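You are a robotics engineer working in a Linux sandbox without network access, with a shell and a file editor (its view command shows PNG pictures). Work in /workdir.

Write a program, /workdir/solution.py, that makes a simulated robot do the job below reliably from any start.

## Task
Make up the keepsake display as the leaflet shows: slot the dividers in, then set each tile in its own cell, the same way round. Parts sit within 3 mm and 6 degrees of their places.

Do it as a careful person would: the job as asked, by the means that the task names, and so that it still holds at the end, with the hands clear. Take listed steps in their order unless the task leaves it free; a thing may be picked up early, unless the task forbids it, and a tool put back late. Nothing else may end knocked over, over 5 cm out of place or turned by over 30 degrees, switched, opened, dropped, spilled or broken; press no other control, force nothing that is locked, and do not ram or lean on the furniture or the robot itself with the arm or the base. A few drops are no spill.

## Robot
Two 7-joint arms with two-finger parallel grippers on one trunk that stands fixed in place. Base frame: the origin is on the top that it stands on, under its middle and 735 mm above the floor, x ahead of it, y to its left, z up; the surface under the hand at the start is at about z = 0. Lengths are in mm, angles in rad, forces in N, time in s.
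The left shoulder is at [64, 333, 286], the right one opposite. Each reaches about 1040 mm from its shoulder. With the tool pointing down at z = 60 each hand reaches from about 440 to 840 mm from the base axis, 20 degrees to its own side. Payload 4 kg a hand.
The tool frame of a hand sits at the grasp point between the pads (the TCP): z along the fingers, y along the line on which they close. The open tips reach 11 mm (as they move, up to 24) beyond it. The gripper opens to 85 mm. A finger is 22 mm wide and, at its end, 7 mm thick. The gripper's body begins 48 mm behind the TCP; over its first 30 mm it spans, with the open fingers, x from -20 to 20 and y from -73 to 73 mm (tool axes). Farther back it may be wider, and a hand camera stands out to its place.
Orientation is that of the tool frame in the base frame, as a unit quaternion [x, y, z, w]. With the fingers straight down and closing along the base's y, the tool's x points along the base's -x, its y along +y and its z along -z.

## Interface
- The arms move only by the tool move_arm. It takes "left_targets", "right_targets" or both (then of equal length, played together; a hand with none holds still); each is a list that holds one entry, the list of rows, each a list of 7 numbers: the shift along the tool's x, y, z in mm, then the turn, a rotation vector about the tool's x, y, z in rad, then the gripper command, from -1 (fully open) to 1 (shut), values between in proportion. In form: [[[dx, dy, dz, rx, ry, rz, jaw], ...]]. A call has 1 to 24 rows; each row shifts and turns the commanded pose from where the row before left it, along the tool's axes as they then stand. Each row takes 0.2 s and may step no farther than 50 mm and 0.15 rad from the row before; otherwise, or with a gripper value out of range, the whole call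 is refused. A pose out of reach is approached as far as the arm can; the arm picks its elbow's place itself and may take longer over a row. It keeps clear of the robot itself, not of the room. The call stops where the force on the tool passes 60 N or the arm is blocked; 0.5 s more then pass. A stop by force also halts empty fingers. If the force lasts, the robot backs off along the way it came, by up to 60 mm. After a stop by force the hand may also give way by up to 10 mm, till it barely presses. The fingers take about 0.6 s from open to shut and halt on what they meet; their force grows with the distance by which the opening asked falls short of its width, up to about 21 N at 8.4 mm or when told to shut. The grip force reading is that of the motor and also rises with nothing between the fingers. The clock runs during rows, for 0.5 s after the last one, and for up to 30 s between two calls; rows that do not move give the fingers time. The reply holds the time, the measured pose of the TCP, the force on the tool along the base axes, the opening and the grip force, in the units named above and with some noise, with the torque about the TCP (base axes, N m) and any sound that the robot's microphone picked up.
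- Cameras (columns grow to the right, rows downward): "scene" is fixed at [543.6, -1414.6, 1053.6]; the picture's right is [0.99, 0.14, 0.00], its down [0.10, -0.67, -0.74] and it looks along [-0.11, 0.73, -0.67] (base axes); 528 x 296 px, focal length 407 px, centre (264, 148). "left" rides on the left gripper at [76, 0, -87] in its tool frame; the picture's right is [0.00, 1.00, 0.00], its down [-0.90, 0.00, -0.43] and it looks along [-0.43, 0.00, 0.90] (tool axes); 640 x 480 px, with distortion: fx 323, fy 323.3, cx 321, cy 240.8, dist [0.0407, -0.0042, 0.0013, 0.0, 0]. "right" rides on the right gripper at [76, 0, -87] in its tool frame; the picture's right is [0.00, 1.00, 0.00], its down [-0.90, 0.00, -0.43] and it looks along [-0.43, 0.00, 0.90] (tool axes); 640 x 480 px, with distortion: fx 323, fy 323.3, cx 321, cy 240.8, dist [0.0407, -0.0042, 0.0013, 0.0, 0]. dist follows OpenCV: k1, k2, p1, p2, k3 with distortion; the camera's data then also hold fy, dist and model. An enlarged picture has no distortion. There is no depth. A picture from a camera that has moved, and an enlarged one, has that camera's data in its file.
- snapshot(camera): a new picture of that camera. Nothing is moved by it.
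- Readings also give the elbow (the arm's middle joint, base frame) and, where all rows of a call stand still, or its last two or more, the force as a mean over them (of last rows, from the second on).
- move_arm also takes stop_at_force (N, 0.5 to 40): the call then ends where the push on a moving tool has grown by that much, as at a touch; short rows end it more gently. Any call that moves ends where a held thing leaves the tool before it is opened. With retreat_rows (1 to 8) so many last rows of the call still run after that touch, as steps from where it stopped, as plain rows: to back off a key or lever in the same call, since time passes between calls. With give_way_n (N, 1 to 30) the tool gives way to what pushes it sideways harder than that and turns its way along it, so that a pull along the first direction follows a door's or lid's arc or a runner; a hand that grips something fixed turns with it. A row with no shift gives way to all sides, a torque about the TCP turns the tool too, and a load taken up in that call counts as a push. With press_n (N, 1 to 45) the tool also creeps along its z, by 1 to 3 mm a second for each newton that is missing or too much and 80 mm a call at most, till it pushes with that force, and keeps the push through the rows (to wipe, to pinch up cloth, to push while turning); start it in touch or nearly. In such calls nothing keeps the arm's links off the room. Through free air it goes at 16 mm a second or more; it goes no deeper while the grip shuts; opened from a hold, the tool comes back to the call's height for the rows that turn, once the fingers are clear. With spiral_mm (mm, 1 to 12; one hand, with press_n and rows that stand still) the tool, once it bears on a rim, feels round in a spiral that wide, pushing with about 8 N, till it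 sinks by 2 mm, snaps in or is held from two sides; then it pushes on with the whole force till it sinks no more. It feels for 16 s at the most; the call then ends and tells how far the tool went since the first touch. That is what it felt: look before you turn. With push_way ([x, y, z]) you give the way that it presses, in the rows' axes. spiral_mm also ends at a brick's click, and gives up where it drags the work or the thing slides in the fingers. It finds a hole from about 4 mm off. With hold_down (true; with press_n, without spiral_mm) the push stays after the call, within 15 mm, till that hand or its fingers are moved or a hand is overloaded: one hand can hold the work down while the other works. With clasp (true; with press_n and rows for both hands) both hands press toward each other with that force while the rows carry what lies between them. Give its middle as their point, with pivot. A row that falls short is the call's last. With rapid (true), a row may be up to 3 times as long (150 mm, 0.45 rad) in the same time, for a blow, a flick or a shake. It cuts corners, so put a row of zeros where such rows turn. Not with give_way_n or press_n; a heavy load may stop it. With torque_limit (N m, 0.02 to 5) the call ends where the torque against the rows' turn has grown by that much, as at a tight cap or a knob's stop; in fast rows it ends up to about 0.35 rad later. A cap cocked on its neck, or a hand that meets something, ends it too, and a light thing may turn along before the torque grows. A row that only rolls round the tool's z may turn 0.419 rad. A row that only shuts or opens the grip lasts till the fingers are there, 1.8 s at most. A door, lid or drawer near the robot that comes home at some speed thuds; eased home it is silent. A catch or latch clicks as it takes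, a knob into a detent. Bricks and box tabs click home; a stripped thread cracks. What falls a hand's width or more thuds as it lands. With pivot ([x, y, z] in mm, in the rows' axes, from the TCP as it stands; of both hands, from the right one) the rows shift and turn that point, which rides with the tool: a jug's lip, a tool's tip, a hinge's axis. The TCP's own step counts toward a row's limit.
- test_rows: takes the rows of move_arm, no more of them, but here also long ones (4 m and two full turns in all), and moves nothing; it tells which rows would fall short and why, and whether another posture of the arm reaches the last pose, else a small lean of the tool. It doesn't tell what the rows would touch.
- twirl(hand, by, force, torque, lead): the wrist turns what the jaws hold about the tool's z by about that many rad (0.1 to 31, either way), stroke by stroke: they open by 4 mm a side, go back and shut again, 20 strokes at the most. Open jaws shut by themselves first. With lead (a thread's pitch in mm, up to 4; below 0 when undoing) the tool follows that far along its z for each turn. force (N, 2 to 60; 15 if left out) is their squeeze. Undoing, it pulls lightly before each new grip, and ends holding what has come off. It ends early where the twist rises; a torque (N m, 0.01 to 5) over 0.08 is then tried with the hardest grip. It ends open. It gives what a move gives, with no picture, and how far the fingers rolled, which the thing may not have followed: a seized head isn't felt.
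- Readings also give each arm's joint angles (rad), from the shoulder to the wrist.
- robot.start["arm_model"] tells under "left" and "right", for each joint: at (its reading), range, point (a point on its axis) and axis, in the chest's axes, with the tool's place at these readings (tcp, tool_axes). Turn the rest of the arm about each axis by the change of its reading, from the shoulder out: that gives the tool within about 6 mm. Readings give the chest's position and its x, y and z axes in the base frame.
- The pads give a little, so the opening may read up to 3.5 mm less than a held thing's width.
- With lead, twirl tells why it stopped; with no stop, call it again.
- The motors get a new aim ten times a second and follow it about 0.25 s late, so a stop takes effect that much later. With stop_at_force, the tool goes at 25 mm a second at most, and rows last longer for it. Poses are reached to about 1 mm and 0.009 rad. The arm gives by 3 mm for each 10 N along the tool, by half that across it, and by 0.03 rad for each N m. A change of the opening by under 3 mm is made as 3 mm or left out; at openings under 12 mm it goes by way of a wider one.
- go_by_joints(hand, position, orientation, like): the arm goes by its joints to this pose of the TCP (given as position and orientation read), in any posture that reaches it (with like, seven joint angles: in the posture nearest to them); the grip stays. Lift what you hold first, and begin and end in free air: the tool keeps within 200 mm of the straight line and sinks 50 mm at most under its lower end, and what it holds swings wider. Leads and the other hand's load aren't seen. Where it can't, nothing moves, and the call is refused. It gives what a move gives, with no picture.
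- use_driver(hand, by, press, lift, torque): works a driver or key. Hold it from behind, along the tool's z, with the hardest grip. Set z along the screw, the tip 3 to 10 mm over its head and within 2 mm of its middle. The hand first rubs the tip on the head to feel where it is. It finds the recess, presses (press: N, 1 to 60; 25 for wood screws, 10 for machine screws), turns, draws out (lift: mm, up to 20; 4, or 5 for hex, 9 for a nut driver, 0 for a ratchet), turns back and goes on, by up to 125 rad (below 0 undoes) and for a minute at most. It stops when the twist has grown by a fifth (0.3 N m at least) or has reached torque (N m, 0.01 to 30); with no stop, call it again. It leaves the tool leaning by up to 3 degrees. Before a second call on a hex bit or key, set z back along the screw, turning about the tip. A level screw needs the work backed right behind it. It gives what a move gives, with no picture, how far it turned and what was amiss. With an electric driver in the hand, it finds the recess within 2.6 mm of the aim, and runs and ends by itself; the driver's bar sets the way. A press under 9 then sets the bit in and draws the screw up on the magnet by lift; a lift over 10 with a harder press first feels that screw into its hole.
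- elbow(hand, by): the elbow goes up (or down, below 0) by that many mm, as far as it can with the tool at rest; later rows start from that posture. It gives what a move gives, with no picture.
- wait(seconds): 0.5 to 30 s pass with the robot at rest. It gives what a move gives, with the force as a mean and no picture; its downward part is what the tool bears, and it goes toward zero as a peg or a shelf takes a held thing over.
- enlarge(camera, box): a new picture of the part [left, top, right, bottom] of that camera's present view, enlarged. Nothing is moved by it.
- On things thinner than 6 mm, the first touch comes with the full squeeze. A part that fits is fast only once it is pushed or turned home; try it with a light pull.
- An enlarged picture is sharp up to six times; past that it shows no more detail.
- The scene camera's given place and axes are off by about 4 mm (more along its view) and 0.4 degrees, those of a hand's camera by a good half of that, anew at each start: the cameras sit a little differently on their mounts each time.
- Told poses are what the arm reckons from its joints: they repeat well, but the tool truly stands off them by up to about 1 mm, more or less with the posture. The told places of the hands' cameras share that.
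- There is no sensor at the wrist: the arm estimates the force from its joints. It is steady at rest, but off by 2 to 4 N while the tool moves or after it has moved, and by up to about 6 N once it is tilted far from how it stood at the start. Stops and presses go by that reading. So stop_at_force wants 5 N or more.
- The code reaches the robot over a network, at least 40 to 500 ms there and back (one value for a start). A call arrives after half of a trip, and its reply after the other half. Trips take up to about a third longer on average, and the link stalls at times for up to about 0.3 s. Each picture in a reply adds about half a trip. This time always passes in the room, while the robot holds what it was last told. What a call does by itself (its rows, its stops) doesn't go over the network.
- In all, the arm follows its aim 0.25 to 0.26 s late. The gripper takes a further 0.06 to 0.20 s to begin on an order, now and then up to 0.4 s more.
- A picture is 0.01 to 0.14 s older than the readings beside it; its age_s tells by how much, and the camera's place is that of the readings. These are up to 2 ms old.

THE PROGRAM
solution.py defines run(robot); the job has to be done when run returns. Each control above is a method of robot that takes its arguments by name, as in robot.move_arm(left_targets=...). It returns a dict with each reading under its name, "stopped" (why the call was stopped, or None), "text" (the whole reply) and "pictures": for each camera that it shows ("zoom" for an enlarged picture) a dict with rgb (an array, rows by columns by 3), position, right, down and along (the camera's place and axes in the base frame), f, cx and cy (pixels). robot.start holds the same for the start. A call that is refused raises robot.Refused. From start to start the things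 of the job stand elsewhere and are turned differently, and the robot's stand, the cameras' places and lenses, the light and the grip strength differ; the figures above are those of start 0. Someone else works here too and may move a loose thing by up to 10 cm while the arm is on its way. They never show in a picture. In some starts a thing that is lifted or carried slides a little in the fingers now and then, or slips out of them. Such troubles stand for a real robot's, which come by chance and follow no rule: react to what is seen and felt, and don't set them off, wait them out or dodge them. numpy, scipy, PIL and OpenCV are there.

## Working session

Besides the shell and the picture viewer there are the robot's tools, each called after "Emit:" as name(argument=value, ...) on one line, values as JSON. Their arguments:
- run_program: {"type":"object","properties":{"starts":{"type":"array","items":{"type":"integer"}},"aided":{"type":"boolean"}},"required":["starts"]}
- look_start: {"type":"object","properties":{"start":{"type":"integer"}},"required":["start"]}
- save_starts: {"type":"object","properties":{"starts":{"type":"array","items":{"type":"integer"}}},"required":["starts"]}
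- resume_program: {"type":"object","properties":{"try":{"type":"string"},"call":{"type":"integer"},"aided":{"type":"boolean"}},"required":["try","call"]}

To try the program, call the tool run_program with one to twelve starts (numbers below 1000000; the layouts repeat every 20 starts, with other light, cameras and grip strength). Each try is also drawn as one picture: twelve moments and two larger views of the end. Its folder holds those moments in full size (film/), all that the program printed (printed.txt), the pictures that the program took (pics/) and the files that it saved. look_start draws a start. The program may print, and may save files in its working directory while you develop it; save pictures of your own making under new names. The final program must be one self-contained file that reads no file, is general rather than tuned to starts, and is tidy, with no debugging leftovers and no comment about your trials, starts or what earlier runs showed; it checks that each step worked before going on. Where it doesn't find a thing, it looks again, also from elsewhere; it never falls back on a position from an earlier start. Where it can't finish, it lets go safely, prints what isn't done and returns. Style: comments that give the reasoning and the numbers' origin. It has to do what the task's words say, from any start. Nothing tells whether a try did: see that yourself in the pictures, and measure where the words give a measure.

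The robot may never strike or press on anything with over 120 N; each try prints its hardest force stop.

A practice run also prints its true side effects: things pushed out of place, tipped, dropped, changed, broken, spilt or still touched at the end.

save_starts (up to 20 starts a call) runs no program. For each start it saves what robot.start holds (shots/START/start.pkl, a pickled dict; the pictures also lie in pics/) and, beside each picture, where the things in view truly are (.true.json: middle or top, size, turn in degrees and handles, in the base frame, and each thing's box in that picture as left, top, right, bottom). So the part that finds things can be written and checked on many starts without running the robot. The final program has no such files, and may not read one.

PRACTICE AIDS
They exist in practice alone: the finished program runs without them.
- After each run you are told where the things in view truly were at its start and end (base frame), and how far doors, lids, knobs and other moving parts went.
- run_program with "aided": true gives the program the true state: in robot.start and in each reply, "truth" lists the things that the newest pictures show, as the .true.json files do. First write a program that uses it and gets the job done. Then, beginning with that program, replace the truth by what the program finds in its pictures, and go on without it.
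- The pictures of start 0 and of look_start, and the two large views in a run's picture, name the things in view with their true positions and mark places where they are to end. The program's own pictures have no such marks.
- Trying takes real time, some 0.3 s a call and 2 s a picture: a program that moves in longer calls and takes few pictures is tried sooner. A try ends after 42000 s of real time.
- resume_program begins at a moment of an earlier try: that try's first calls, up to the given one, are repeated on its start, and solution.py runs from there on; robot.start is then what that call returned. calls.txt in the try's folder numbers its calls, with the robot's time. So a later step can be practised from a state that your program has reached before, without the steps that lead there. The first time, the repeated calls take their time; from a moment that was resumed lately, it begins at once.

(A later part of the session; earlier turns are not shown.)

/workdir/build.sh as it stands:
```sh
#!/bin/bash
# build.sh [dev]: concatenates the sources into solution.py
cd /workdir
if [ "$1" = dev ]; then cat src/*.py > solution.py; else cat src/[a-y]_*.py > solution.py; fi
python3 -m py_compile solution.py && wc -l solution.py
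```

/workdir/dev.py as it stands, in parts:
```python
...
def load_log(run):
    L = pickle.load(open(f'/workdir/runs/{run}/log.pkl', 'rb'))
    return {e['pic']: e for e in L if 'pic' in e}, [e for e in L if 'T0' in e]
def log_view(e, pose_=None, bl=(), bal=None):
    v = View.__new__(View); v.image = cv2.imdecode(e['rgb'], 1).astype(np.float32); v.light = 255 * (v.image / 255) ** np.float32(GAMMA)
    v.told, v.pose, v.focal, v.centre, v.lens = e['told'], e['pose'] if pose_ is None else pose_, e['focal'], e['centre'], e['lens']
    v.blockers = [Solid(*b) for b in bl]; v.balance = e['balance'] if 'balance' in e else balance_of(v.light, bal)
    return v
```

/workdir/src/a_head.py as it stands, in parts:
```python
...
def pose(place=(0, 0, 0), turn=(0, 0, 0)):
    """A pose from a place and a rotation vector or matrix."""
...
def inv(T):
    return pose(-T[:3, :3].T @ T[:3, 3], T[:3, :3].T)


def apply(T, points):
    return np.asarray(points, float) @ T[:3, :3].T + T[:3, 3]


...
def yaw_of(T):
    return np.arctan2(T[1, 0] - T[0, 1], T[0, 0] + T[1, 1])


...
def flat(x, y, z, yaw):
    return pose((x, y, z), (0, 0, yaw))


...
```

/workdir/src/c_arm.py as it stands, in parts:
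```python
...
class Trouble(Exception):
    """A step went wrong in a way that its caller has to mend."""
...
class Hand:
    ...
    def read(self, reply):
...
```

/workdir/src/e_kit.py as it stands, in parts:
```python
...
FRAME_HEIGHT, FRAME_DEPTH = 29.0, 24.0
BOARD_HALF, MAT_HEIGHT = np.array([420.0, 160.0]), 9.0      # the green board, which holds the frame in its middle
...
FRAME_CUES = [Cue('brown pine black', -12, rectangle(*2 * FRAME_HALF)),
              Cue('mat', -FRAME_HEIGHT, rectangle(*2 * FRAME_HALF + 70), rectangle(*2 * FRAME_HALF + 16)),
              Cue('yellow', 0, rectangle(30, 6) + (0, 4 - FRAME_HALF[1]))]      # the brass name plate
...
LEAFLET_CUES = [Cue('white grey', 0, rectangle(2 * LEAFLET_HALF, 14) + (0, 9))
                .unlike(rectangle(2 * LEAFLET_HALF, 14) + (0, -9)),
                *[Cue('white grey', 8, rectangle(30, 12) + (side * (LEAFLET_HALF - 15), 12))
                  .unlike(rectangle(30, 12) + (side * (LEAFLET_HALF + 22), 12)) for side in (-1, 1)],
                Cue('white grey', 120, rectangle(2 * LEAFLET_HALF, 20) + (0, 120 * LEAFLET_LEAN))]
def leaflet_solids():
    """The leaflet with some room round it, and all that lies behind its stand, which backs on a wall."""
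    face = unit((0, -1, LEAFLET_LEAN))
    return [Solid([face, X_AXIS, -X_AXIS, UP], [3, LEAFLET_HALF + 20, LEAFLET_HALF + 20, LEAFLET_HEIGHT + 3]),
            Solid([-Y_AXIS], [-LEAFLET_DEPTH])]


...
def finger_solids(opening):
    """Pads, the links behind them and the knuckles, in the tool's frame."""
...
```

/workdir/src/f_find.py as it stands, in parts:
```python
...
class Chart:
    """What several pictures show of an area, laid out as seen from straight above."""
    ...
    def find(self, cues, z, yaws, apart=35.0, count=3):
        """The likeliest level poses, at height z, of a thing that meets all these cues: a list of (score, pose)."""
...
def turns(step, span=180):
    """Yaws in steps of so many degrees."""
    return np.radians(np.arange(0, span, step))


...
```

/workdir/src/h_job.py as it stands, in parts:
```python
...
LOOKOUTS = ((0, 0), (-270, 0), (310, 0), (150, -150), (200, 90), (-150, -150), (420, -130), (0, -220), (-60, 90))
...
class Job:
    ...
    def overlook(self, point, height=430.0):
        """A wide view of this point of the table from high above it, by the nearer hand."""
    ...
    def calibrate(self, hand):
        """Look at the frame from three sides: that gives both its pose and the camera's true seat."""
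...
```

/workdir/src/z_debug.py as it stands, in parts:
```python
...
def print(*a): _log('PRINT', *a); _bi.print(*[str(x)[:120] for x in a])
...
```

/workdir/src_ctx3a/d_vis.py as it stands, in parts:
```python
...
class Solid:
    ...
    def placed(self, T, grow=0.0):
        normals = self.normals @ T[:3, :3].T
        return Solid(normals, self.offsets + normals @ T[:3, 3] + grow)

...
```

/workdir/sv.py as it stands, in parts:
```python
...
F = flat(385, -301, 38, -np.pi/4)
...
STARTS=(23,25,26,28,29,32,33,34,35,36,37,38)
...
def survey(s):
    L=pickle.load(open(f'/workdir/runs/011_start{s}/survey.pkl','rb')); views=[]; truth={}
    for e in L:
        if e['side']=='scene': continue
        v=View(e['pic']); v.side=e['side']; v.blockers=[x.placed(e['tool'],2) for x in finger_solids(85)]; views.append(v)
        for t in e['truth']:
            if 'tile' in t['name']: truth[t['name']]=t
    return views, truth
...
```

```bash
cd /workdir && cat src/h_job.py
```

```text
# ---------------------------------------------------------------- the job

TALLEST = 50.0      # no loose part stands higher over the table
HIGH = 360.0        # from here the fingers clear the leaflet
# Where a hand waits, near its own shoulder and out of the other's way: radius, bearing, height.
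PARKED = {'left': (280, np.radians(-40), 340), 'right': (400, np.radians(-50), 320)}
# Places to look down on, along and across the board. The first four show all of it and the table round it.
LOOKOUTS = ((0, 0), (-270, 0), (310, 0), (150, -150), (200, 90), (-150, -150), (420, -130), (0, -220), (-60, 90))
CLEAR_SIGHT = unit((0, -0.15, 1))       # in a hand camera's axes: the part of its picture that the fingers leave free


def aimed(hand, eye, point, heading):
    """The tool pose that has its camera at `eye` and the point in the clear upper part of its picture."""
    T = downward(0, 0, 0, heading)
    sight = (T @ hand.camera)[:3, :3] @ CLEAR_SIGHT
    wanted = unit(point - eye)
    T = pose(turn=unit(np.cross(sight, wanted)) * np.arccos(np.clip(sight @ wanted, -1, 1))) @ T
    return shifted(T, eye - apply(T, hand.camera[:3, 3]))


def apart(A, B):
    return np.linalg.norm((A - B)[:2, 3])


class Job:
    def __init__(self, robot):
        self.robot = robot
        self.left, self.right = self.hands = Hand(robot, 'left'), Hand(robot, 'right')
        self.dividers, self.tiles = make_kit()
        self.parts = self.dividers + self.tiles
        self.frame, self.frame_shape = None, frame_shape()
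        self.scenery = []       # the leaflet and the wall
        self.holders = []       # where the dividers stood: their holders stay there
        self.held = None        # the pose, in its tool's frame, of the part that a hand has taken

    def other(self, hand):
        return self.left if hand is self.right else self.right

    def solids(self, but=None):
        """Everything known that a hand has to keep off."""
        found = [Solid([UP], [0.0]), *self.scenery]
        if self.frame is not None:
            found += [wall.placed(self.frame) for wall in frame_walls()]
        for part in self.parts:
            if part is not but and part.pose is not None:
                found += [solid.placed(part.pose) for solid in part.solids]
        return found

    # ------------------------------------------------------------ getting about

    def travel(self, hand, goal, load=None, opening=None):
        """Up, across and down to the goal, low but over everything. `load`: a held thing's corners, tool frame."""
        balls = hand_balls(hand.opening)
        lowest = balls[:, :3] if load is None else np.vstack([balls[:, :3], load])
        way = hand.path([at_height(goal, hand.aim[2, 3])], 45.0)
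        needed = TALLEST + 14 + max(T[2, 3] - apply(T, lowest)[:, 2].min() for T in [hand.aim, *way])
        while self.scenery and needed < HIGH - 30 and min(
                clearance(at_height(T, needed), OPEN, self.scenery[:1]) for T in way[:-1] or way) < 5:
            needed += 30
        goals = [at_height(hand.aim, needed)] if hand.aim[2, 3] < needed - 1 else []
        goals += [at_height(goal, needed)] if goal[2, 3] < needed - 1 else []
        other = self.other(hand).body()
        postures = [hand.chain.solve(T) for T in hand.path([*goals, goal], 45.0)[::-3]]
        if any(joints is not None and room_between(hand.body(joints), other) < 30 for joints in postures):
            self.park(self.other(hand))
        if not hand.move(*goals, goal, opening=opening):
            raise Trouble(f'the {hand.side} hand did not arrive ({hand.stopped})')

    def park(self, hand):
        radius, bearing, z = PARKED[hand.side]
        x, y = hand.chain.shoulder[:2] + radius * np.array([np.cos(bearing), np.sin(bearing)])
        goal = downward(x, y, z, bearing + np.pi)
        if gap(goal, hand.now)[0] > 10:
            hand.move(at_height(hand.aim, max(hand.aim[2, 3], 200)), opening=OPEN)
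            if self.room_to_swing(hand, goal) < 10 or not hand.swing(goal):
                hand.move(at_height(hand.aim, z), goal)

    def room_to_swing(self, hand, goal):
        """The least room that the arm has while its joints turn evenly to the goal."""
        joints = hand.chain.solve(goal)
        if joints is None:
            return -np.inf
        solids, other = [Solid([UP], [TALLEST]), *self.scenery], self.other(hand).body()
        bodies = [hand.body(between) for between in np.linspace(hand.joints, joints, 7)[1:]]
        return min(min(room_to(balls, solids), room_between(balls, other)) for balls in bodies)

    def straighten(self, hand):
        """In straight moves the elbow drifts aside; the plans are made for an elbow that is up."""
        if abs(hand.joints[2]) > 0.35:
            hand.move(at_height(hand.aim, max(hand.aim[2, 3], 160)))
            hand.swing(hand.aim)

    def viewpoint(self, hand, point, height=175.0, avoid_yaws=()):
        """A tool pose from which the hand's camera sees this point from above, clear of the fingers."""
        best, solids = (np.inf, None), self.solids()
        options = [(abs(lean) * 2 + (off - 55) / 150 + 3 * sum(abs(wrap(yaw - y)) < 1.0 for y in avoid_yaws),
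                    yaw, off, lean) for yaw in np.arange(12) * np.pi / 6 for off in (55, 100, 145)
                   for lean in (0, -0.25, 0.25) if abs(np.arctan2(off, height) + lean - 0.35) < 0.42]
        for cost, yaw, off, lean in sorted(options):
            if cost >= best[0]:
                break
            T = downward(0, 0, 0, yaw, lean)
            eye = point + (-off * np.cos(yaw), -off * np.sin(yaw), height)
            T = shifted(T, eye - apply(T, hand.camera[:3, 3]))
            cost += hand.chain.strain(T) + 0.1 * abs(wrap(yaw_of(T @ inv(hand.aim))))
            if cost < best[0]:
                cost += crowding(clearance(T, OPEN, solids), 25.0)
            if cost < best[0]:
                best = (cost, T)
        if best[1] is None:
            raise Trouble(f'the {hand.side} hand cannot look at {np.round(point)}')
        return best[1]

    def overlook(self, point, height=430.0):
        """A wide view of this point of the table from high above it, by the nearer hand."""
        hand = min(self.hands, key=lambda h: np.linalg.norm(point[:2] - h.chain.shoulder[:2]))
        point, best = np.array([*point[:2], 0.0]), (np.inf, None)
        out = point[:2] - hand.chain.shoulder[:2]
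        for reach in np.clip(np.linalg.norm(out), 330, 560) - np.array([0, 60, 120]):
            eye = np.array([*hand.chain.shoulder[:2] + reach * unit(out), height])
            for heading in np.arange(12) * np.pi / 6:
                T = aimed(hand, eye, point, heading)
                cost = (hand.chain.strain(T) + 0.1 * abs(wrap(yaw_of(T @ inv(hand.aim))))
                        + np.linalg.norm(eye[:2] - point[:2]) / 200 + crowding(clearance(T, OPEN, self.solids()), 30))
                best = min(best, (cost, T), key=lambda option: option[0])
        if best[1] is not None:
            self.straighten(hand)
            self.travel(hand, best[1], opening=OPEN)
        return hand.picture()

    # ------------------------------------------------------------ finding things

    def find_frame(self):
        """Find the board from afar, then the frame and the leaflet from above it."""
        views = [View(self.robot.snapshot(camera='scene')['pictures']['scene'])]
        reach = Chart(views + [hand.picture() for hand in self.hands], pose((400, 0, 0)), (900, 1100), 12)
        _, board = reach.find(BOARD_CUES, MAT_HEIGHT, turns(6))[0]
        for place in LOOKOUTS:
            views.append(self.overlook(apply(board, (*place, 0))))
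            chart = Chart(views[1:], board, (600, 450), 4)
            frame_score, frame = chart.find(FRAME_CUES, MAT_HEIGHT + FRAME_HEIGHT, turns(3, 360))[0]
            leaflet_score, leaflet = chart.find(LEAFLET_CUES, 0, turns(2, 360))[0]
            if frame_score > 0.55 and leaflet_score > 0.55:
                self.frame = frame
                self.scenery = [solid.placed(leaflet) for solid in leaflet_solids()]
                return
        raise Trouble('the frame and the leaflet were not found')

    def calibrate(self, hand):
        """Look at the frame from three sides: that gives both its pose and the camera's true seat."""
        yaws = []
        for height in (200.0, 230.0, 185.0):
            views = []
            for _ in range(3):
                T = self.viewpoint(hand, self.frame[:3, 3], height, yaws[-2:])
                yaws.append(hand.polar(T)[3])
                self.travel(hand, T)
                views.append(hand.picture(apply(self.frame, RIM_CORNERS), 12))
            guess, _ = fit(self.frame_shape, self.frame, views[:1], freedom(6, 2, 0.001, 0.03), 12)
            frame, mount, support = fit_with_mount(self.frame_shape, at_height(guess, self.frame[2, 3]), views,
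                                                   np.eye(4), freedom(8, 0.3, 0.002, 0.05))
            if support > 0.6:
                self.frame, hand.frame, hand.mount = frame, frame, mount
                return
        raise Trouble('the frame could not be measured')

    def survey(self, wanted, near=None):
        """Look over the table, first round the point `near`, till the wanted parts are found."""
        places = [apply(self.frame, (*place, 0)) for place in LOOKOUTS]
        if near is not None:
            places = [near, *sorted(places, key=lambda place: np.linalg.norm(place - near))]
        views = []
        for place in places:
            views.append(self.overlook(place))
            views[-1].blockers += [self.scenery[0], *[wall.placed(self.frame, 2) for wall in frame_walls()]]
            # A fair likeness counts only once so much has been seen that no better one is to be expected.
            if near is not None or len(views) >= 4:
                self.spot_parts(views, 0.35 if len(views) >= 4 else 0.55)
                if all(part.pose is not None for part in wanted):
                    return

    def spot_parts(self, views, least):
        """Note where the loose parts show. The best likenesses come first, and no two parts share a place."""
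        chart, found = Chart(views, self.frame, BOARD_HALF + (200, 240), 3), []
        for part in self.parts:
            if not part.seated:
                is_tile = isinstance(part, Tile)
                # A tile's plate has its top 10 mm over the table or 19 mm, on the mat.
                z, step, floor = (16, 10, least) if is_tile else (MAT_HEIGHT + part.depth, 2, 0.55)
                found += [(score, part, T) for score, T in chart.find(part.cues, z, turns(step))
                          if score > (floor if part.pose is None else 0.55)]
        noted = []
        for _, part, T in sorted(found, key=lambda option: -option[0]):
            taken = [other.pose for other in self.parts if other is not part and other.pose is not None]
            refuted = sum(apart(T, place) < 20 for place in part.missed) > 2
            if part not in noted and not refuted and all(apart(T, place) > 25 for place in taken):
                part.pose = T
                noted.append(part)

    def see_frame(self, view, frame, hiding, doubt):
        """The frame's pose in this one view, from a guess that is good to `doubt` mm unless it has been nudged."""
        kept = view.blockers
        view.blockers = kept + hiding
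        found, support = polish(self.frame_shape, frame, [view], freedom(doubt, doubt / 2, 0.001, doubt / 200))
        moved, better = fit(self.frame_shape, frame, [view], freedom(2.5, doubt / 2, 0.001, 0.01), 6)
        view.blockers = kept
        return moved if better > support + 0.1 else found

    def look_at(self, hand, part, points, margin):
        """A view of the points that knows which other things stand in the way of the part."""
        view = hand.picture(points, margin)
        for other in self.tiles:
            if other is not part and other.pose is not None:
                view.blockers.append(other.solids[1].placed(other.pose, 0.7))
        return view

    def walls(self, frame, but=None):
        """The frame's walls and the dividers that are in."""
        return ([wall.placed(frame, -0.3) for wall in frame_walls()]
                + [d.solids[0].placed(frame @ d.seat) for d in self.dividers if d.seated and d is not but])

    def measure(self, hand, part):
        """Look at a part from close by and note its pose. Returns the view."""
        self.straighten(hand)
        T = self.viewpoint(hand, part.pose[:3, 3], avoid_yaws=part.looked_from[-2:])
        part.looked_from.append(hand.polar(T)[3])
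        self.travel(hand, T, opening=OPEN)
        view = self.look_at(hand, part, apply(part.pose, part.corners), 28)
        view.blockers += self.walls(hand.frame, part)
        if isinstance(part, Tile):
            seen, support = measure_tile(part, view)
        else:
            seen, support = fit(part.shape, part.pose, [view], freedom(4, 0.5, 0.002, 0.03), 9)
        if support < 0.55:
            part.missed.append(part.pose)
            raise Lost(f'the {part.name} is not where it was seen')
        part.pose = seen if part.head is None or way_round(part.head, seen, [view]) > 0 else seen @ HALF_TURN
        return view

    # ------------------------------------------------------------ taking a part

    def seats(self, frame, part):
        return [frame @ part.seat @ flat(0, 0, 0, turn) for turn in part.turns]

    def sits(self, frame, part):
        """Whether a part is in its place, by a closer measure than the 3 mm and 6 degrees that are asked."""
        for seat in self.seats(frame, part):
            off = inv(seat) @ part.pose
            off[2, 3] = max(off[2, 3], 0.0)     # it can't be lower than the floor, whatever a picture says
            turned = np.linalg.norm(rotvec(off))
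            if np.linalg.norm(off[:3, 3]) < 2.7 and turned < min(0.085, 2.7 / np.abs(part.corners).max()):
                return True
        return False

    def in_the_way(self, part):
        return self.solids(part) + [part.solids[0].placed(part.pose)] * isinstance(part, Tile)

    def choose_hand(self, part):
        """The hand that has the easier job with this part, else the nearer one."""
        solids = self.in_the_way(part)
        return min(self.hands, key=lambda hand: (best_grip(hand, part, self.seats(hand.frame, part), solids)[0],
                                                 np.linalg.norm(part.pose[:3, 3] - hand.chain.shoulder)))

    def free_places(self, part):
        """Poses in which the part could stand on the bare mat, those nearest to the frame first."""
        solids, places = self.solids(part)[1:] + self.holders, []
        underside = part.corners[part.corners[:, 2] == -part.depth]
        points = np.vstack([np.linspace(a, b, 7) for a in underside for b in underside])
        for u, v, turn in itertools.product(range(-360, 361, 40), range(-120, 121, 40), range(0, 360, 45)):
            T = flat(u, v, part.depth - FRAME_HEIGHT, np.radians(turn))
            spread = np.abs(apply(T, points)[:, :2])
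            if (spread < BOARD_HALF - 8).all() and (spread > FRAME_HALF + 30).any(1).all():
                if room_to(np.c_[apply(self.frame @ T, points), [0] * len(points)], solids) > 15:
                    places.append((np.hypot(u, v) + 40 * abs(wrap(np.radians(turn))), self.frame @ T))
        return [T for _, T in sorted(places, key=lambda place: place[0])]

    def take(self, hand, part, first):
        """Take the part that the view `first` has shown, and lift it off."""
        solids = self.in_the_way(part)
        _, grip = best_grip(hand, part, self.seats(hand.frame, part), solids)
        if grip is None:
            # No one grip does for both ends of the way: the part will be set down and taken anew.
            _, grip = best_grip(hand, part, self.free_places(part)[:40], solids, 12.0)
        if grip is None:
            raise Trouble(f'the {part.name} is out of reach')
        self.travel(hand, part.pose @ grip.askew @ pose((0, 0, -45)))
        second = self.look_at(hand, part, apply(part.pose, part.corners), 20)
        second.blockers += self.walls(hand.frame, part)
        spread = freedom(3, 2, 0.08, 0.05) if isinstance(part, Tile) else freedom(3, 0.5, 0.002, 0.03)
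        seen, support = fit(part.shape, part.pose, [second], spread / 2, 4)
        if support < 0.45 or gap(seen, part.pose)[0] > 3.5:
            raise Lost(f'the {part.name} has moved')
        part.pose, _ = polish(part.shape, seen, [first, second], spread)
        if part.head and way_round(part.head, part.pose, [first, second]) < 0:
            raise Trouble(f'it is not clear which way round the {part.name} lies')
        pick = part.pose @ grip.askew
        hand.set_jaws(grip.opening)
        if not hand.line_up(pick @ pose((0, 0, -22)), [(0, 0, 0)]) or not hand.move(pick, step=3.0, stop_at_force=8):
            raise Lost(f'the fingers met something on the way to the {part.name}')
        if not hand.grasp(grip.width):
            hand.set_jaws(grip.opening)
            raise Lost(f'the {part.name} is not between the fingers')
        # The pads centre the part between them and set it square to them.
        found, expected = inv(hand.now) @ part.pose, inv(grip.tool)
        self.held, part.pose = pose((found[0, 3], expected[1, 3], found[2, 3]), expected[:3, :3]), None
        hand.move(shifted(hand.aim, (0, 0, 16)), step=6.0)

    def let_go(self, hand, part):
        """Open the jaws a little, draw them off the part, and open them fully above it."""
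        part.pose, self.held = hand.now @ self.held, None
        hand.set_jaws(hand.opening + RELEASE)
        hand.move(hand.aim @ pose((0, 0, -20)), step=8.0)
        hand.move(shifted(hand.aim, (0, 0, 35)), opening=OPEN)

    def put_down(self, hand, part):
        """Stand the held part on a free place of the mat, from where it can be taken anew."""
        solids, best = self.solids(), (np.inf, None)
        for rank, T in enumerate(self.free_places(part)):
            tool, cost = T @ inv(self.held), rank / 40
            if cost < best[0]:
                cost += hand.chain.strain(tool) + crowding(clearance(tool, hand.opening + RELEASE, solids), 10)
                best = min(best, (cost, tool), key=lambda option: option[0])
        if best[1] is not None:
            self.travel(hand, shifted(best[1], (0, 0, 25)), apply(self.held, part.corners))
        hand.move(shifted(hand.aim, (0, 0, -2 - apply(hand.now @ self.held, part.corners)[:, 2].min())),
                  step=2.5, stop_at_force=6)
        self.let_go(hand, part)

    # ------------------------------------------------------------ putting it in

    def watch(self, hand, part):
        """Bring the idle hand's camera to where it sees the held part from another side.

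        The holding hand's own camera tells little of how deep the part hangs or how it tilts.
        """
        helper, T = self.other(hand), hand.now @ self.held
        middle, points = T[:3, 3], apply(T, part.shape.points)
        fingers = [*hand.solids(), CAMERA_BODY.placed(hand.now)]
        own_sight = unit(apply(hand.now, hand.camera[:3, 3]) - middle)

        def poor_view(eye):
            seen = part.shape.facing(T, eye) & ~np.any([s.hides(points, eye) for s in fingers], 0)
            return 4 * (1 - seen.mean()) + 3 * max(0.0, own_sight @ unit(eye - middle) - 0.6)

        def awkward(tool):
            return helper.chain.strain(tool) + tilt_of(tool) ** 2 + crowding(self.room_to_swing(helper, tool) - 20, 40)

        best = (np.inf, None)
        camera = helper.now @ helper.camera
        if unit(apply(inv(camera), middle)) @ CLEAR_SIGHT > 0.95:
            best = (poor_view(camera[:3, 3]) + awkward(helper.aim) - 0.6, helper.aim)
        eyes = [middle + (far * np.cos(bearing), far * np.sin(bearing), 250)
                for bearing in np.arange(18) * np.pi / 9 for far in (250, 330)]
        for cost, i in sorted((poor_view(eye), i) for i, eye in enumerate(eyes)):
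            for heading in np.arange(8) * np.pi / 4:
                tool = aimed(helper, eyes[i], middle, heading)
                if cost + tilt_of(tool) ** 2 < best[0] and helper.chain.strain(tool) < best[0] - cost:
                    best = min(best, (cost + awkward(tool), tool), key=lambda option: option[0])
        if best[1] is None or best[1] is not helper.aim and not helper.swing(best[1]):
            raise Trouble(f'there is no place to watch the {part.name} from')

    def both_views(self, hand, part, T, doubt):
        """Pictures of the part at T from both hands, and the frame as the first of them shows it."""
        helper = self.other(hand)
        corners = apply(T, part.corners)
        body = [s.placed(T, doubt) for s in part.solids]
        own = self.look_at(hand, part, corners, 28 if isinstance(part, Tile) else 12)
        frame = self.see_frame(own, hand.frame, body, 0.4)
        side = self.look_at(helper, part, np.vstack([corners, apply(frame, RIM_CORNERS)]), 5)
        side.blockers += [*hand.solids(), CAMERA_BODY.placed(hand.now)]
        # The two arms' errors differ; the frame, which both see, ties the side view to this hand.
        side.pose = frame @ inv(self.see_frame(side, helper.frame, body, 1.5)) @ side.pose
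        for view in (own, side):
            view.blockers += self.walls(frame, part)
        return [own, side], frame

    def sight(self, hand, part, doubt):
        """Measure the held part, which may have slid, and the frame in the same pictures. Returns the frame."""
        if not hand.holding():
            raise Lost(f'the {part.name} has slipped out')
        T, best = hand.now @ self.held, (None, 0.0)
        views, frame = self.both_views(hand, part, T, doubt)
        size = np.abs(part.corners).max()
        for slid in (doubt, 3.5, 6.0):
            if best[1] < 0.55:
                seen = fit(part.shape, T, views, freedom(slid, slid, slid / size, slid / size), 3 * slid)
                best = max(best, seen, key=lambda option: option[1])
        if best[1] < 0.35:
            raise Trouble(f'the {part.name} cannot be seen in the fingers')
        self.held = inv(hand.now) @ best[0]
        return frame

    def insert(self, hand, part):
        """Carry the held part to its place, ease it in, let go and look whether it sits."""
        is_tile = isinstance(part, Tile)
        strain, seat = min(((hand.chain.strain(hand.frame @ seat @ inv(self.held)), seat)
                            for seat in self.seats(np.eye(4), part)), key=lambda option: option[0])
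        if strain == np.inf:
            raise Trouble(f'the {part.name} has to be taken another way')
        rim = part.depth - seat[2, 3]       # how high over its seat the part is when its underside meets the rim
        underside = part.corners[part.corners[:, 2] == -part.depth]
        frame = hand.frame

        def over(height):
            return shifted(frame @ seat, (0, 0, height)) @ inv(self.held)

        self.travel(hand, over(rim + 16), apply(self.held, part.corners))
        self.watch(hand, part)
        for _ in range(5):
            frame = self.sight(hand, part, 3.0)
            hand.move(over(rim + 4), step=6.0, stop_at_force=8)
            frame = self.sight(hand, part, 1.0)
            hand.line_up(over(rim + 2), apply(self.held, underside))
            went = hand.move(over(rim - 6), step=1.4, stop_at_force=6)
            self.sight(hand, part, 2.0)
            if went and apply(inv(frame) @ hand.now @ self.held, underside)[:, 2].max() < -3.5:
                break
            hand.move(shifted(hand.aim, (0, 0, 18)), step=5.0)
        else:
            raise Trouble(f'the {part.name} does not go in')
        # A divider is pressed home; a tile is let go just over the floor, or as low as the fingers have room.
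        stop = 0.5 if is_tile else -1.0
        while is_tile and stop < rim - 6 and clearance(over(stop), hand.opening + RELEASE, self.walls(frame)) < 1.8:
            stop += 1
        hand.move(shifted(hand.aim, (0, 0, over(stop)[2, 3] - hand.now[2, 3])), step=2.0,
                  stop_at_force=7 if is_tile else 20)
        self.let_go(hand, part)
        views, frame = self.both_views(hand, part, frame @ seat, 1.0)
        part.pose, support = fit(part.shape, frame @ seat, views, freedom(1, 2, 0.03, 0.02), 4)
        if support < 0.45 or not self.sits(frame, part):
            raise Trouble(f'the {part.name} does not seem to sit right')
        # The board is light and may have been nudged; both hands follow it.
        drift = 0.5 * (frame - hand.frame)[:3, 3] * (1, 1, 0)
        for each in self.hands:
            each.frame = shifted(each.frame, drift)

    def place(self, part):
        """Get one part into its seat, mending what goes wrong on the way."""
        near = None
        for _ in range(7):
            hand = None
            try:
                if part.pose is None:
                    self.survey([part], near)
                if part.pose is None:
                    print(f'The {part.name} was not found.')
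                    return
                hand, near = self.choose_hand(part), part.pose[:3, 3]
                view = self.measure(hand, part)
                if not self.sits(hand.frame, part):
                    self.take(hand, part, view)
                    self.insert(hand, part)
                part.pose, part.seated = self.frame @ part.seat, True
                self.frame_shape = frame_shape([divider for divider in self.dividers if divider.seated])
                return
            except Trouble as trouble:
                print(f'Trying again: {trouble}.')
                if isinstance(trouble, Lost):
                    part.pose = None
                if hand is not None:
                    near = self.recover(hand, part, near)

    def recover(self, hand, part, near):
        """Free the hand and lift it clear. Returns the point round which the part is to be looked for."""
        if self.held is not None and hand.holding():
            with contextlib.suppress(Trouble):
                self.put_down(hand, part)
        if self.held is not None and not hand.holding():
            near, self.held = apply(hand.now, self.held[:3, 3]), None
        if self.held is not None:
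            raise Trouble(f'the {part.name} cannot be set down')
        hand.move(shifted(hand.aim, (0, 0, 50)))
        hand.set_jaws(OPEN)
        return near

    def inspect(self):
        """Look at the finished display from above; a part that doesn't show in its seat counts as not in."""
        hand = min(self.hands, key=lambda h: np.linalg.norm(self.frame[:3, 3] - h.chain.shoulder))
        self.travel(hand, self.viewpoint(hand, self.frame[:3, 3], 230.0), opening=OPEN)
        view = hand.picture(apply(self.frame, RIM_CORNERS), 10)
        tiles = [tile for tile in self.tiles if tile.seated]
        keepsakes = [tile.solids[1].placed(tile.pose, 1.0) for tile in tiles]
        frame, fingers = self.see_frame(view, hand.frame, keepsakes, 1.0), view.blockers
        for i, tile in enumerate(tiles):
            view.blockers = fingers + self.walls(frame) + keepsakes[:i] + keepsakes[i + 1:]
            tile.pose, support = fit(tile.shape, frame @ tile.seat, [view], freedom(1, 0.1, 0.002, 0.02), 4)
            upright = tile.head is None or way_round(tile.head, tile.pose, [view]) > 0
            tile.seated = support > 0.4 and upright and self.sits(frame, tile)

    def work(self):
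        for hand in self.hands:
            hand.move(at_height(hand.aim, HIGH))
        for hand in self.hands:
            self.park(hand)
        self.find_frame()
        for hand in self.hands:
            self.calibrate(hand)
            self.park(hand)
        self.survey(self.parts)
        self.holders = [d.solids[0].placed(d.pose, 10) for d in self.dividers if d.pose is not None]
        for divider in self.dividers:
            self.place(divider)
            if not divider.seated:
                raise Trouble('without all dividers the tiles have no cells')
        for _ in range(2):
            for tile in self.tiles:
                if not tile.seated:
                    self.place(tile)
            self.inspect()
            if all(tile.seated for tile in self.tiles):
                return

    def finish(self):
        """Let go of whatever is still held, as low as it will go, and take the hands away."""
        for hand in self.hands:
            if hand.holding():
                hand.move(at_height(hand.aim, 25), step=3.0, stop_at_force=6)
                hand.set_jaws(hand.opening + RELEASE)
                hand.move(shifted(hand.aim, (0, 0, 50)), step=10.0)
        for hand in sorted(self.hands, key=lambda h: -h.now[2, 3]):
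            self.park(hand)
        left_over = [part.name for part in self.parts if not part.seated]
        print(f"Not done: {', '.join(left_over)}." if left_over else 'The display is made up.')


def run(robot):
    job = Job(robot)
    try:
        job.work()
    except (Trouble, robot.Refused) as trouble:
        print(f'Giving up: {trouble}.')
    job.finish()
```

```bash
cd /workdir && cat s15.py sv.py dev.py src/z_debug.py; ls runs
```

```text
from sv import *
sets=[(s,survey(s)[0][:2]) for s in STARTS]
for r in ('012_start19','012_start2'):
    pics,fits=load_log(r); vs=[log_view(pics[n]) for n in (3,4)]
    for v,n in zip(vs,(3,4)): v.blockers=[x.placed(pics[n]['tool'],1.2) for x in finger_solids(85)]
    sets.append((r,vs))
for s,vs in sets:
    out=[]; t0=time.time()
    for k in (1,2):
        c=Chart(vs[:k],F@flat(3,2,0,.02),(600,450),4)
        r=c.find(FRAME_CUES,38,turns(3,360),60); e=inv(F)@r[0][1]; out+=['F %.2f/%.2f'%(r[0][0],r[1][0]),e[:2,3].round(),round(np.degrees(yaw_of(e)))]
        r=c.find(LEAFLET_CUES,0,turns(2,360),60); e=inv(F)@r[0][1]; out+=['L %.2f/%.2f'%(r[0][0],r[1][0]),e[:2,3].round(),round(np.degrees(yaw_of(e))),'|']
    tr=[t for f in glob.glob(f'shots/{int(str(s).split("start")[-1])%20}/pics/*.true.json') for t in json.load(open(f))['things'] if 'leaflet' in t['name']]
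    print(s,*out,[(apply(inv(F),t['centre'])[:2].round().tolist(),t['yaw']) for t in tr][:1],'%.1fs'%(time.time()-t0))
from dev import *
F = flat(385, -301, 38, -np.pi/4)
NAMES = {'cotton reel':'reel','toy block':'block'}
STARTS=(23,25,26,28,29,32,33,34,35,36,37,38)
def true_pose(t):
    c=np.array(t['centre'],float); T=flat(*c,np.radians(t['yaw']))
    if t['tilt']:
        u,v,_=apply(inv(F),c); d=np.array([np.sign(u)*(abs(u)>392),np.sign(v)*(abs(v)>132),0.]); d=F[:3,:3]@unit(d+1e-9)
        T=pose(c,cv2.Rodrigues(np.cross(UP,d)*np.radians(t['tilt']))[0]@T[:3,:3])
    return T@pose((0,0,(10 - t['size'][2]/2) if 'tile' in t['name'] else 12))
def survey(s):
    L=pickle.load(open(f'/workdir/runs/011_start{s}/survey.pkl','rb')); views=[]; truth={}
    for e in L:
        if e['side']=='scene': continue
        v=View(e['pic']); v.side=e['side']; v.blockers=[x.placed(e['tool'],2) for x in finger_solids(85)]; views.append(v)
        for t in e['truth']:
            if 'tile' in t['name']: truth[t['name']]=t
    return views, truth
def tile_truth(truth, tile):
    ts=[t for n,t in truth.items() if NAMES.get(tile.name,tile.name) in n]
    return true_pose(ts[0]) if ts else None
import pickle, glob, json, sys, time
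for f in sorted(glob.glob('/workdir/src/[a-y]_*.py')): exec(compile(open(f).read(), f, 'exec'))
np.set_printoptions(precision=3, suppress=True, linewidth=170)
def overlay(view, items, scale=1):
    im = np.clip(view.image, 0, 255).astype(np.uint8)[:, :, ::-1].copy()
    if scale != 1: im = cv2.resize(im, None, fx=scale, fy=scale, interpolation=cv2.INTER_CUBIC)
    for shape, T in items:
        vis = shape.visible(T, view)
        for p, pa in zip((view.project(apply(T, shape.points[vis])) + .5) * scale - .5, shape.painted[vis]):
            cv2.circle(im, tuple(int(x) for x in np.round(p * 16)), 14, (255, 0, 255) if pa else (0, 255, 0), -1, cv2.LINE_AA, 4)
    return im
def sheet(ims, cols, out='/workdir/v/a.png', sc=1.):
    ims = [cv2.resize(i, None, fx=sc, fy=sc, interpolation=cv2.INTER_AREA) for i in ims]
    h = max(i.shape[0] for i in ims); w = max(i.shape[1] for i in ims); rows = (len(ims) + cols - 1) // cols
    M = np.zeros((rows * h, cols * w, 3), np.uint8)
    for k, i in enumerate(ims): M[k // cols * h:k // cols * h + i.shape[0], k % cols * w:k % cols * w + i.shape[1]] = i
    cv2.imwrite(out, M)
def rectify(view, T, hx, hy, z, res):
    yy, xx = np.mgrid[hy:-hy - 1e-6:-res, -hx:hx + 1e-6:res]
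    return np.clip(view.colours(apply(T, np.stack([xx, yy, xx * 0 + z], -1))), 0, 255).astype(np.uint8)[:, :, ::-1].copy()
def bundle(make, par, T, views, mount, free_mount, widths=(2, 1.2, .8, .5, .3, .25), spread=(5, 5, 5, .1, .1, .1), view_sd=(.3, .0005), fixed=()):
    """fit shape parameters, pose, mount, per-view offsets"""
    names = [k for k in par if k not in fixed]; nv = len(views); par = dict(par)
    off = np.zeros((nv, 6)); tot = np.zeros(6)
    for w in widths:
        for v, o in zip(views, off): v.pose = nudged(v.told @ mount, o)
        sh = make(par); ms = [Marks(sh, T, v, 3 * w + .5) for v in views]
        dP = []
        for k in names:
            s2 = make({**par, k: par[k] + 1e-4}); assert len(s2.points) == len(sh.points), k
            dP.append((s2.points - sh.points) / 1e-4 @ T[:3, :3].T)
        Js = []
        for i, (m, v) in enumerate(zip(ms, views)):
            Rc = v.pose[:3, :3]; J = np.zeros((len(m.index), 12 + 6 * nv + len(names)))
            J[:, :6] = m.by_thing; J[:, 6:9] = m.by_camera[:, :3] @ Rc; J[:, 9:12] = m.by_camera[:, 3:] @ Rc
            J[:, 12 + 6 * i:18 + 6 * i] = m.by_camera
            for j, d in enumerate(dP): J[:, 12 + 6 * nv + j] = (d[m.index] * m.across).sum(1)
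            Js.append(J)
        sd = np.r_[spread, np.array([3, 3, 3, .006, .006, .006]) * (1 if free_mount else 1e-5), np.tile(np.repeat(view_sd, 3), nv), np.full(len(names), 2.)]
        x0 = np.r_[tot, np.zeros(6), off.ravel(), np.zeros(len(names))]; x = np.zeros(len(sd))
        for _ in range(6):
            A = np.diag(1 / sd ** 2); b = -A @ (x0 + x); res = []
            for m, J in zip(ms, Js):
                miss, wt = m.match(J @ x, w); res.append((miss, wt))
                A += (J.T * wt) @ J / w ** 2; b += (J.T * wt) @ miss / w ** 2
            x += np.linalg.solve(A, b)
        T = nudged(T, x[:6]); tot += x[:6]; mount = mount @ pose(x[6:9], x[9:12]); off += x[12:12 + 6 * nv].reshape(nv, 6)
        for j, k in enumerate(names): par[k] += x[12 + 6 * nv + j]
    for v, o in zip(views, off): v.pose = nudged(v.told @ mount, o)
    rms = [(round(float(np.sqrt((wt * mi ** 2).sum() / (wt.sum() + 1e-9))), 3), round(float(wt.mean()), 2) if len(wt) else 0) for mi, wt in res]
    return {k: round(float(v), 2) for k, v in par.items()}, T, mount, off, rms
def load_log(run):
    L = pickle.load(open(f'/workdir/runs/{run}/log.pkl', 'rb'))
    return {e['pic']: e for e in L if 'pic' in e}, [e for e in L if 'T0' in e]
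def log_view(e, pose_=None, bl=(), bal=None):
    v = View.__new__(View); v.image = cv2.imdecode(e['rgb'], 1).astype(np.float32); v.light = 255 * (v.image / 255) ** np.float32(GAMMA)
    v.told, v.pose, v.focal, v.centre, v.lens = e['told'], e['pose'] if pose_ is None else pose_, e['focal'], e['centre'], e['lens']
    v.blockers = [Solid(*b) for b in bl]; v.balance = e['balance'] if 'balance' in e else balance_of(v.light, bal)
    return v


# ======== DEV HOOKS
import pickle as _pk, time as _time, sys as _sys
np.set_printoptions(precision=2, suppress=True, linewidth=200)
_LOG = []
import builtins as _bi, traceback as _tb
_OUT = open('log.txt', 'w')
def _log(*a, **k): _bi.print(*a, file=_OUT, flush=True)
def print(*a): _log('PRINT', *a); _bi.print(*[str(x)[:120] for x in a])
def _p(T): return '%s %s' % (T[:3, 3], np.degrees(rotvec(T)))
_fit0 = fit
def fit(shape, T, views, spread, reach):
    S, s = _fit0(shape, T, views, spread, reach)
    who = _sys._getframe(1).f_code.co_name
    if who not in ('measure_tile', 'see_frame'): _keep(who, T, S, s, views)
    return S, s
def _keep(who, T, S, s, views):
    _log('   fit', who, [getattr(v, 'n', 0) for v in views], _p(inv(T) @ S), '%.2f' % s)
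    _LOG.append(dict(who=who, n=[getattr(v, 'n', 0) for v in views], T0=T, T=S, s=s, poses=[v.pose for v in views], part=_PART[0], bl=[[(b.normals, b.offsets) for b in v.blockers] for v in views]))
_mt0 = measure_tile
def measure_tile(tile, view):
    S, s = _mt0(tile, view); _keep('measure_tile', tile.pose, S, s, [view]); _log('    at', _p(S)); return S, s
_wr0 = way_round
def way_round(*a):
    w = _wr0(*a); _log('    way %s %.3f' % (a[0][0], w)); return w
_fm0 = fit_with_mount
def fit_with_mount(*a):
    r = _fm0(*a); _log('  calib', _p(r[0]), _p(r[1]), '%.2f' % r[2]); return r
_find0 = Chart.find
def _find(self, cues, *a, **k):
    r = _find0(self, cues, *a, **k)
    if _sys._getframe(1).f_code.co_name != 'measure_tile': _log('    find', cues[0].colours, *['%.2f %s %.0f |' % (s, T[:2, 3].round(), np.degrees(yaw_of(T))) for s, T in r])
    return r
Chart.find = _find
_sf0 = Job.see_frame
def _sf(self, view, frame, *a):
    r = _sf0(self, view, frame, *a); _log('      frame', view.n, _p(inv(frame) @ r)); return r
Job.see_frame = _sf
_N = [0]; _PART = ['frame']
_pic0 = Hand.picture
def _picture(self, *a, **k):
    v = _pic0(self, *a, **k); _N[0] += 1; v.n = _N[0]
    _LOG.append(dict(pic=v.n, rgb=cv2.imencode('.jpg', v.image.astype(np.uint8), [1, 97, cv2.IMWRITE_JPEG_SAMPLING_FACTOR, cv2.IMWRITE_JPEG_SAMPLING_FACTOR_444])[1], told=v.told, focal=v.focal, centre=v.centre, lens=v.lens, pose=v.pose, tool=self.now, opening=self.opening, balance=v.balance))
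    return v
Hand.picture = _picture
_send0 = Hand.send
def _send(self, rows, **o):
    _send0(self, rows, **o)
    extra = [l for l in self.text.split('\n') if not l.startswith(('left', 'right', 'chest', 'clock'))]
    _log('    mv', self.side[0], len(rows), self.now[:3, 3], 'e', self.now[:3, 3] - self.aim[:3, 3], '%.1f' % (1000 * gap(self.now, self.aim)[1]), 'F', self.force, 'op', self.opening, self.grip_force, o or '', self.stopped or '', extra or '')
Hand.send = _send
_place0 = Job.place
def _place(self, part):
    _PART[0] = part.name; _log('==', part.name, 'real %.0f' % (_time.time() - _T0))
    return _place0(self, part)
Job.place = _place
_swing0 = Hand.swing
def _swing(self, T):
    ok = _swing0(self, T); _log('    swing', self.side[0], ok, T[:3, 3], self.now[:3, 3] - T[:3, 3], 'tilt %.0f' % np.degrees(tilt_of(T)), self.stopped or '')
    return ok
Hand.swing = _swing
_T0 = _time.time()
_run0 = run
def run(robot):
    try: _run0(robot)
    except Exception as e: _bi.print('EXC', repr(e)[:100]); _log(_tb.format_exc())
    finally: _pk.dump(_LOG, open('log.pkl', 'wb')); _log('real %.0f' % (_time.time() - _T0))
002_start11
003_start0
003_start1
003_start10
003_start2
003_start4
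003_start7
004_start10
005_start10
006_start10
006_start2
007_start10
008_start10
009_start10
010_start1
010_start10
010_start2
010_start3
010_start5
010_start6
011_start23
011_start25
011_start26
011_start28
011_start29
011_start32
011_start33
011_start34
011_start35
011_start36
011_start37
011_start38
012_start19
012_start2
```

View /workdir/start0/pics/000_scene.png

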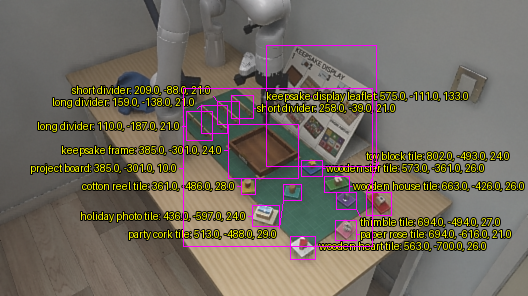

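```bash
cd /workdir && cat > s16.py <<'EOF'
from sv import *
sets=[(s,survey(s)[0]) for s in STARTS]
for r in ('012_start19','012_start2'):
    pics,fits=load_log(r); vs=[log_view(pics[n]) for n in (3,4)]
    for v,n in zip(vs,(3,4)): v.blockers=[x.placed(pics[n]['tool'],1.2) for x in finger_solids(85)]
    sets.append((r,vs))
ims=[]
for s,vs in sets:
    out=[]; t0=time.time()
    for k in (1,2,5):
        c=Chart(vs[:k],F@flat(3,202,0,.02),(400,220),4)
        r=c.find(LEAFLET_CUES,0,np.radians(np.arange(-20,21,2)),30); e=inv(F)@r[0][1]; out+=['L %.2f/%.2f'%(r[0][0],r[1][0]),e[:2,3].round(),round(np.degrees(yaw_of(e))),'|']
    tr=[t for f in glob.glob(f'shots/{int(str(s).split("start")[-1])%20}/pics/*.true.json') for t in json.load(open(f))['things'] if 'leaflet' in t['name']]
    print(s,*out,[(apply(inv(F),t['centre'])[:2].round().tolist(),t['yaw']) for t in tr][:1],'%.1fs'%(time.time()-t0))
EOF
python3 s16.py
```

```text
23 L 0.52/0.41 [ 16. 170.] 1 | L 0.52/0.40 [ 16. 170.] 1 | L 0.73/0.43 [ -0. 170.] 1 | [([0.0, 269.0], -45.0)] 1.1s
25 L 0.44/0.41 [ 20. 174.] 3 | L 0.45/0.39 [ 20. 174.] 3 | L 0.71/0.41 [ -4. 170.] -1 | [([0.0, 269.0], -45.0)] 1.0s
26 L 0.53/0.42 [ 16. 170.] 1 | L 0.53/0.42 [ 16. 170.] 1 | L 0.70/0.42 [ -0. 170.] 1 | [([0.0, 269.0], -45.0)] 1.1s
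28 L 0.50/0.35 [ 16. 170.] 1 | L 0.50/0.41 [ 16. 166.] 1 | L 0.70/0.42 [ -4. 170.] -1 | [([0.0, 269.0], -45.0)] 1.1s
29 L 0.48/0.38 [ 16. 170.] 1 | L 0.48/0.38 [ 16. 170.] 1 | L 0.72/0.41 [ -0. 174.] -1 | [([0.0, 269.0], -45.0)] 1.1s
32 L 0.49/0.37 [ 16. 170.] 1 | L 0.49/0.37 [ 16. 170.] 1 | L 0.72/0.42 [ -0. 170.] 1 | [([0.0, 269.0], -45.0)] 1.1s
33 L 0.55/0.41 [ 20. 174.] 1 | L 0.54/0.41 [ 20. 174.] 1 | L 0.73/0.42 [ -0. 174.] 1 | [([0.0, 269.0], -45.0)] 1.1s
34 L 0.49/0.40 [ 16. 170.] 1 | L 0.50/0.40 [ 16. 170.] 1 | L 0.70/0.39 [ -4. 170.] 1 | [([0.0, 269.0], -45.0)] 1.1s
35 L 0.54/0.37 [ 12. 170.] -1 | L 0.55/0.38 [ 12. 170.] -1 | L 0.70/0.43 [ -4. 170.] -1 | [([0.0, 269.0], -45.0)] 1.1s
36 L 0.52/0.34 [ 20. 174.] 1 | L 0.52/0.34 [ 20. 174.] 1 | L 0.68/0.38 [ -4. 174.] -1 | [([1.0, 272.0], -45.0)] 1.1s
37 L 0.50/0.45 [ 12. 170.] -1 | L 0.51/0.44 [ 12. 170.] -1 | L 0.74/0.44 [ -4. 170.] -1 | [([0.0, 269.0], -45.0)] 1.1s
38 L 0.50/0.34 [ 20. 174.] 1 | L 0.50/0.36 [ 20. 174.] 1 | L 0.69/0.43 [ -0. 174.] -1 | [([0.0, 269.0], -45.0)] 1.2s
012_start19 L 0.70/0.39 [ 23. 182.] 1 | L 0.75/0.64 [ 19. 182.] 1 | L 0.75/0.64 [ 19. 182.] 1 | [([17.0, 276.0], -44.0)] 0.9s
012_start2 L 0.66/0.39 [ 23. 182.] 1 | L 0.69/0.60 [ 19. 182.] 1 | L 0.69/0.60 [ 19. 182.] 1 | [([21.0, 279.0], -45.0)] 0.9s
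```

```bash
cd /workdir && python3 - <<'EOF'
p='src/h_job.py'; s=open(p).read()
old=s[s.index("        for place in LOOKOUTS:\n            views.append(self.overlook(apply(board"):s.index("    def calibrate(self, hand):")]
new='''        for count, place in enumerate(LOOKOUTS):
            views.append(self.overlook(apply(board, (*place, 0))))
            score, frame = Chart(views[1:], board, (400, 300), 4).find(
                FRAME_CUES, MAT_HEIGHT + FRAME_HEIGHT, turns(3, 360))[0]
            if score > 0.55:
                # The leaflet faces the frame from behind it. It scores 0.7 if both ends of its foot show, else 0.5.
                behind = Chart(views[1:], frame @ pose((0, 220, 0)), (450, 260), 4)
                score, leaflet = behind.find(LEAFLET_CUES, 0, turns(2, 60) - np.pi / 6)[0]
                if score > (0.6 if count < 4 else 0.4):
                    self.frame = frame
                    self.scenery = [solid.placed(leaflet) for solid in leaflet_solids()]
                    return
        raise Trouble('the frame and the leaflet were not found')

'''
s=s.replace(old,new); open(p,'w').write(s)
EOF
./build.sh dev
```

```text
1682 solution.py
```

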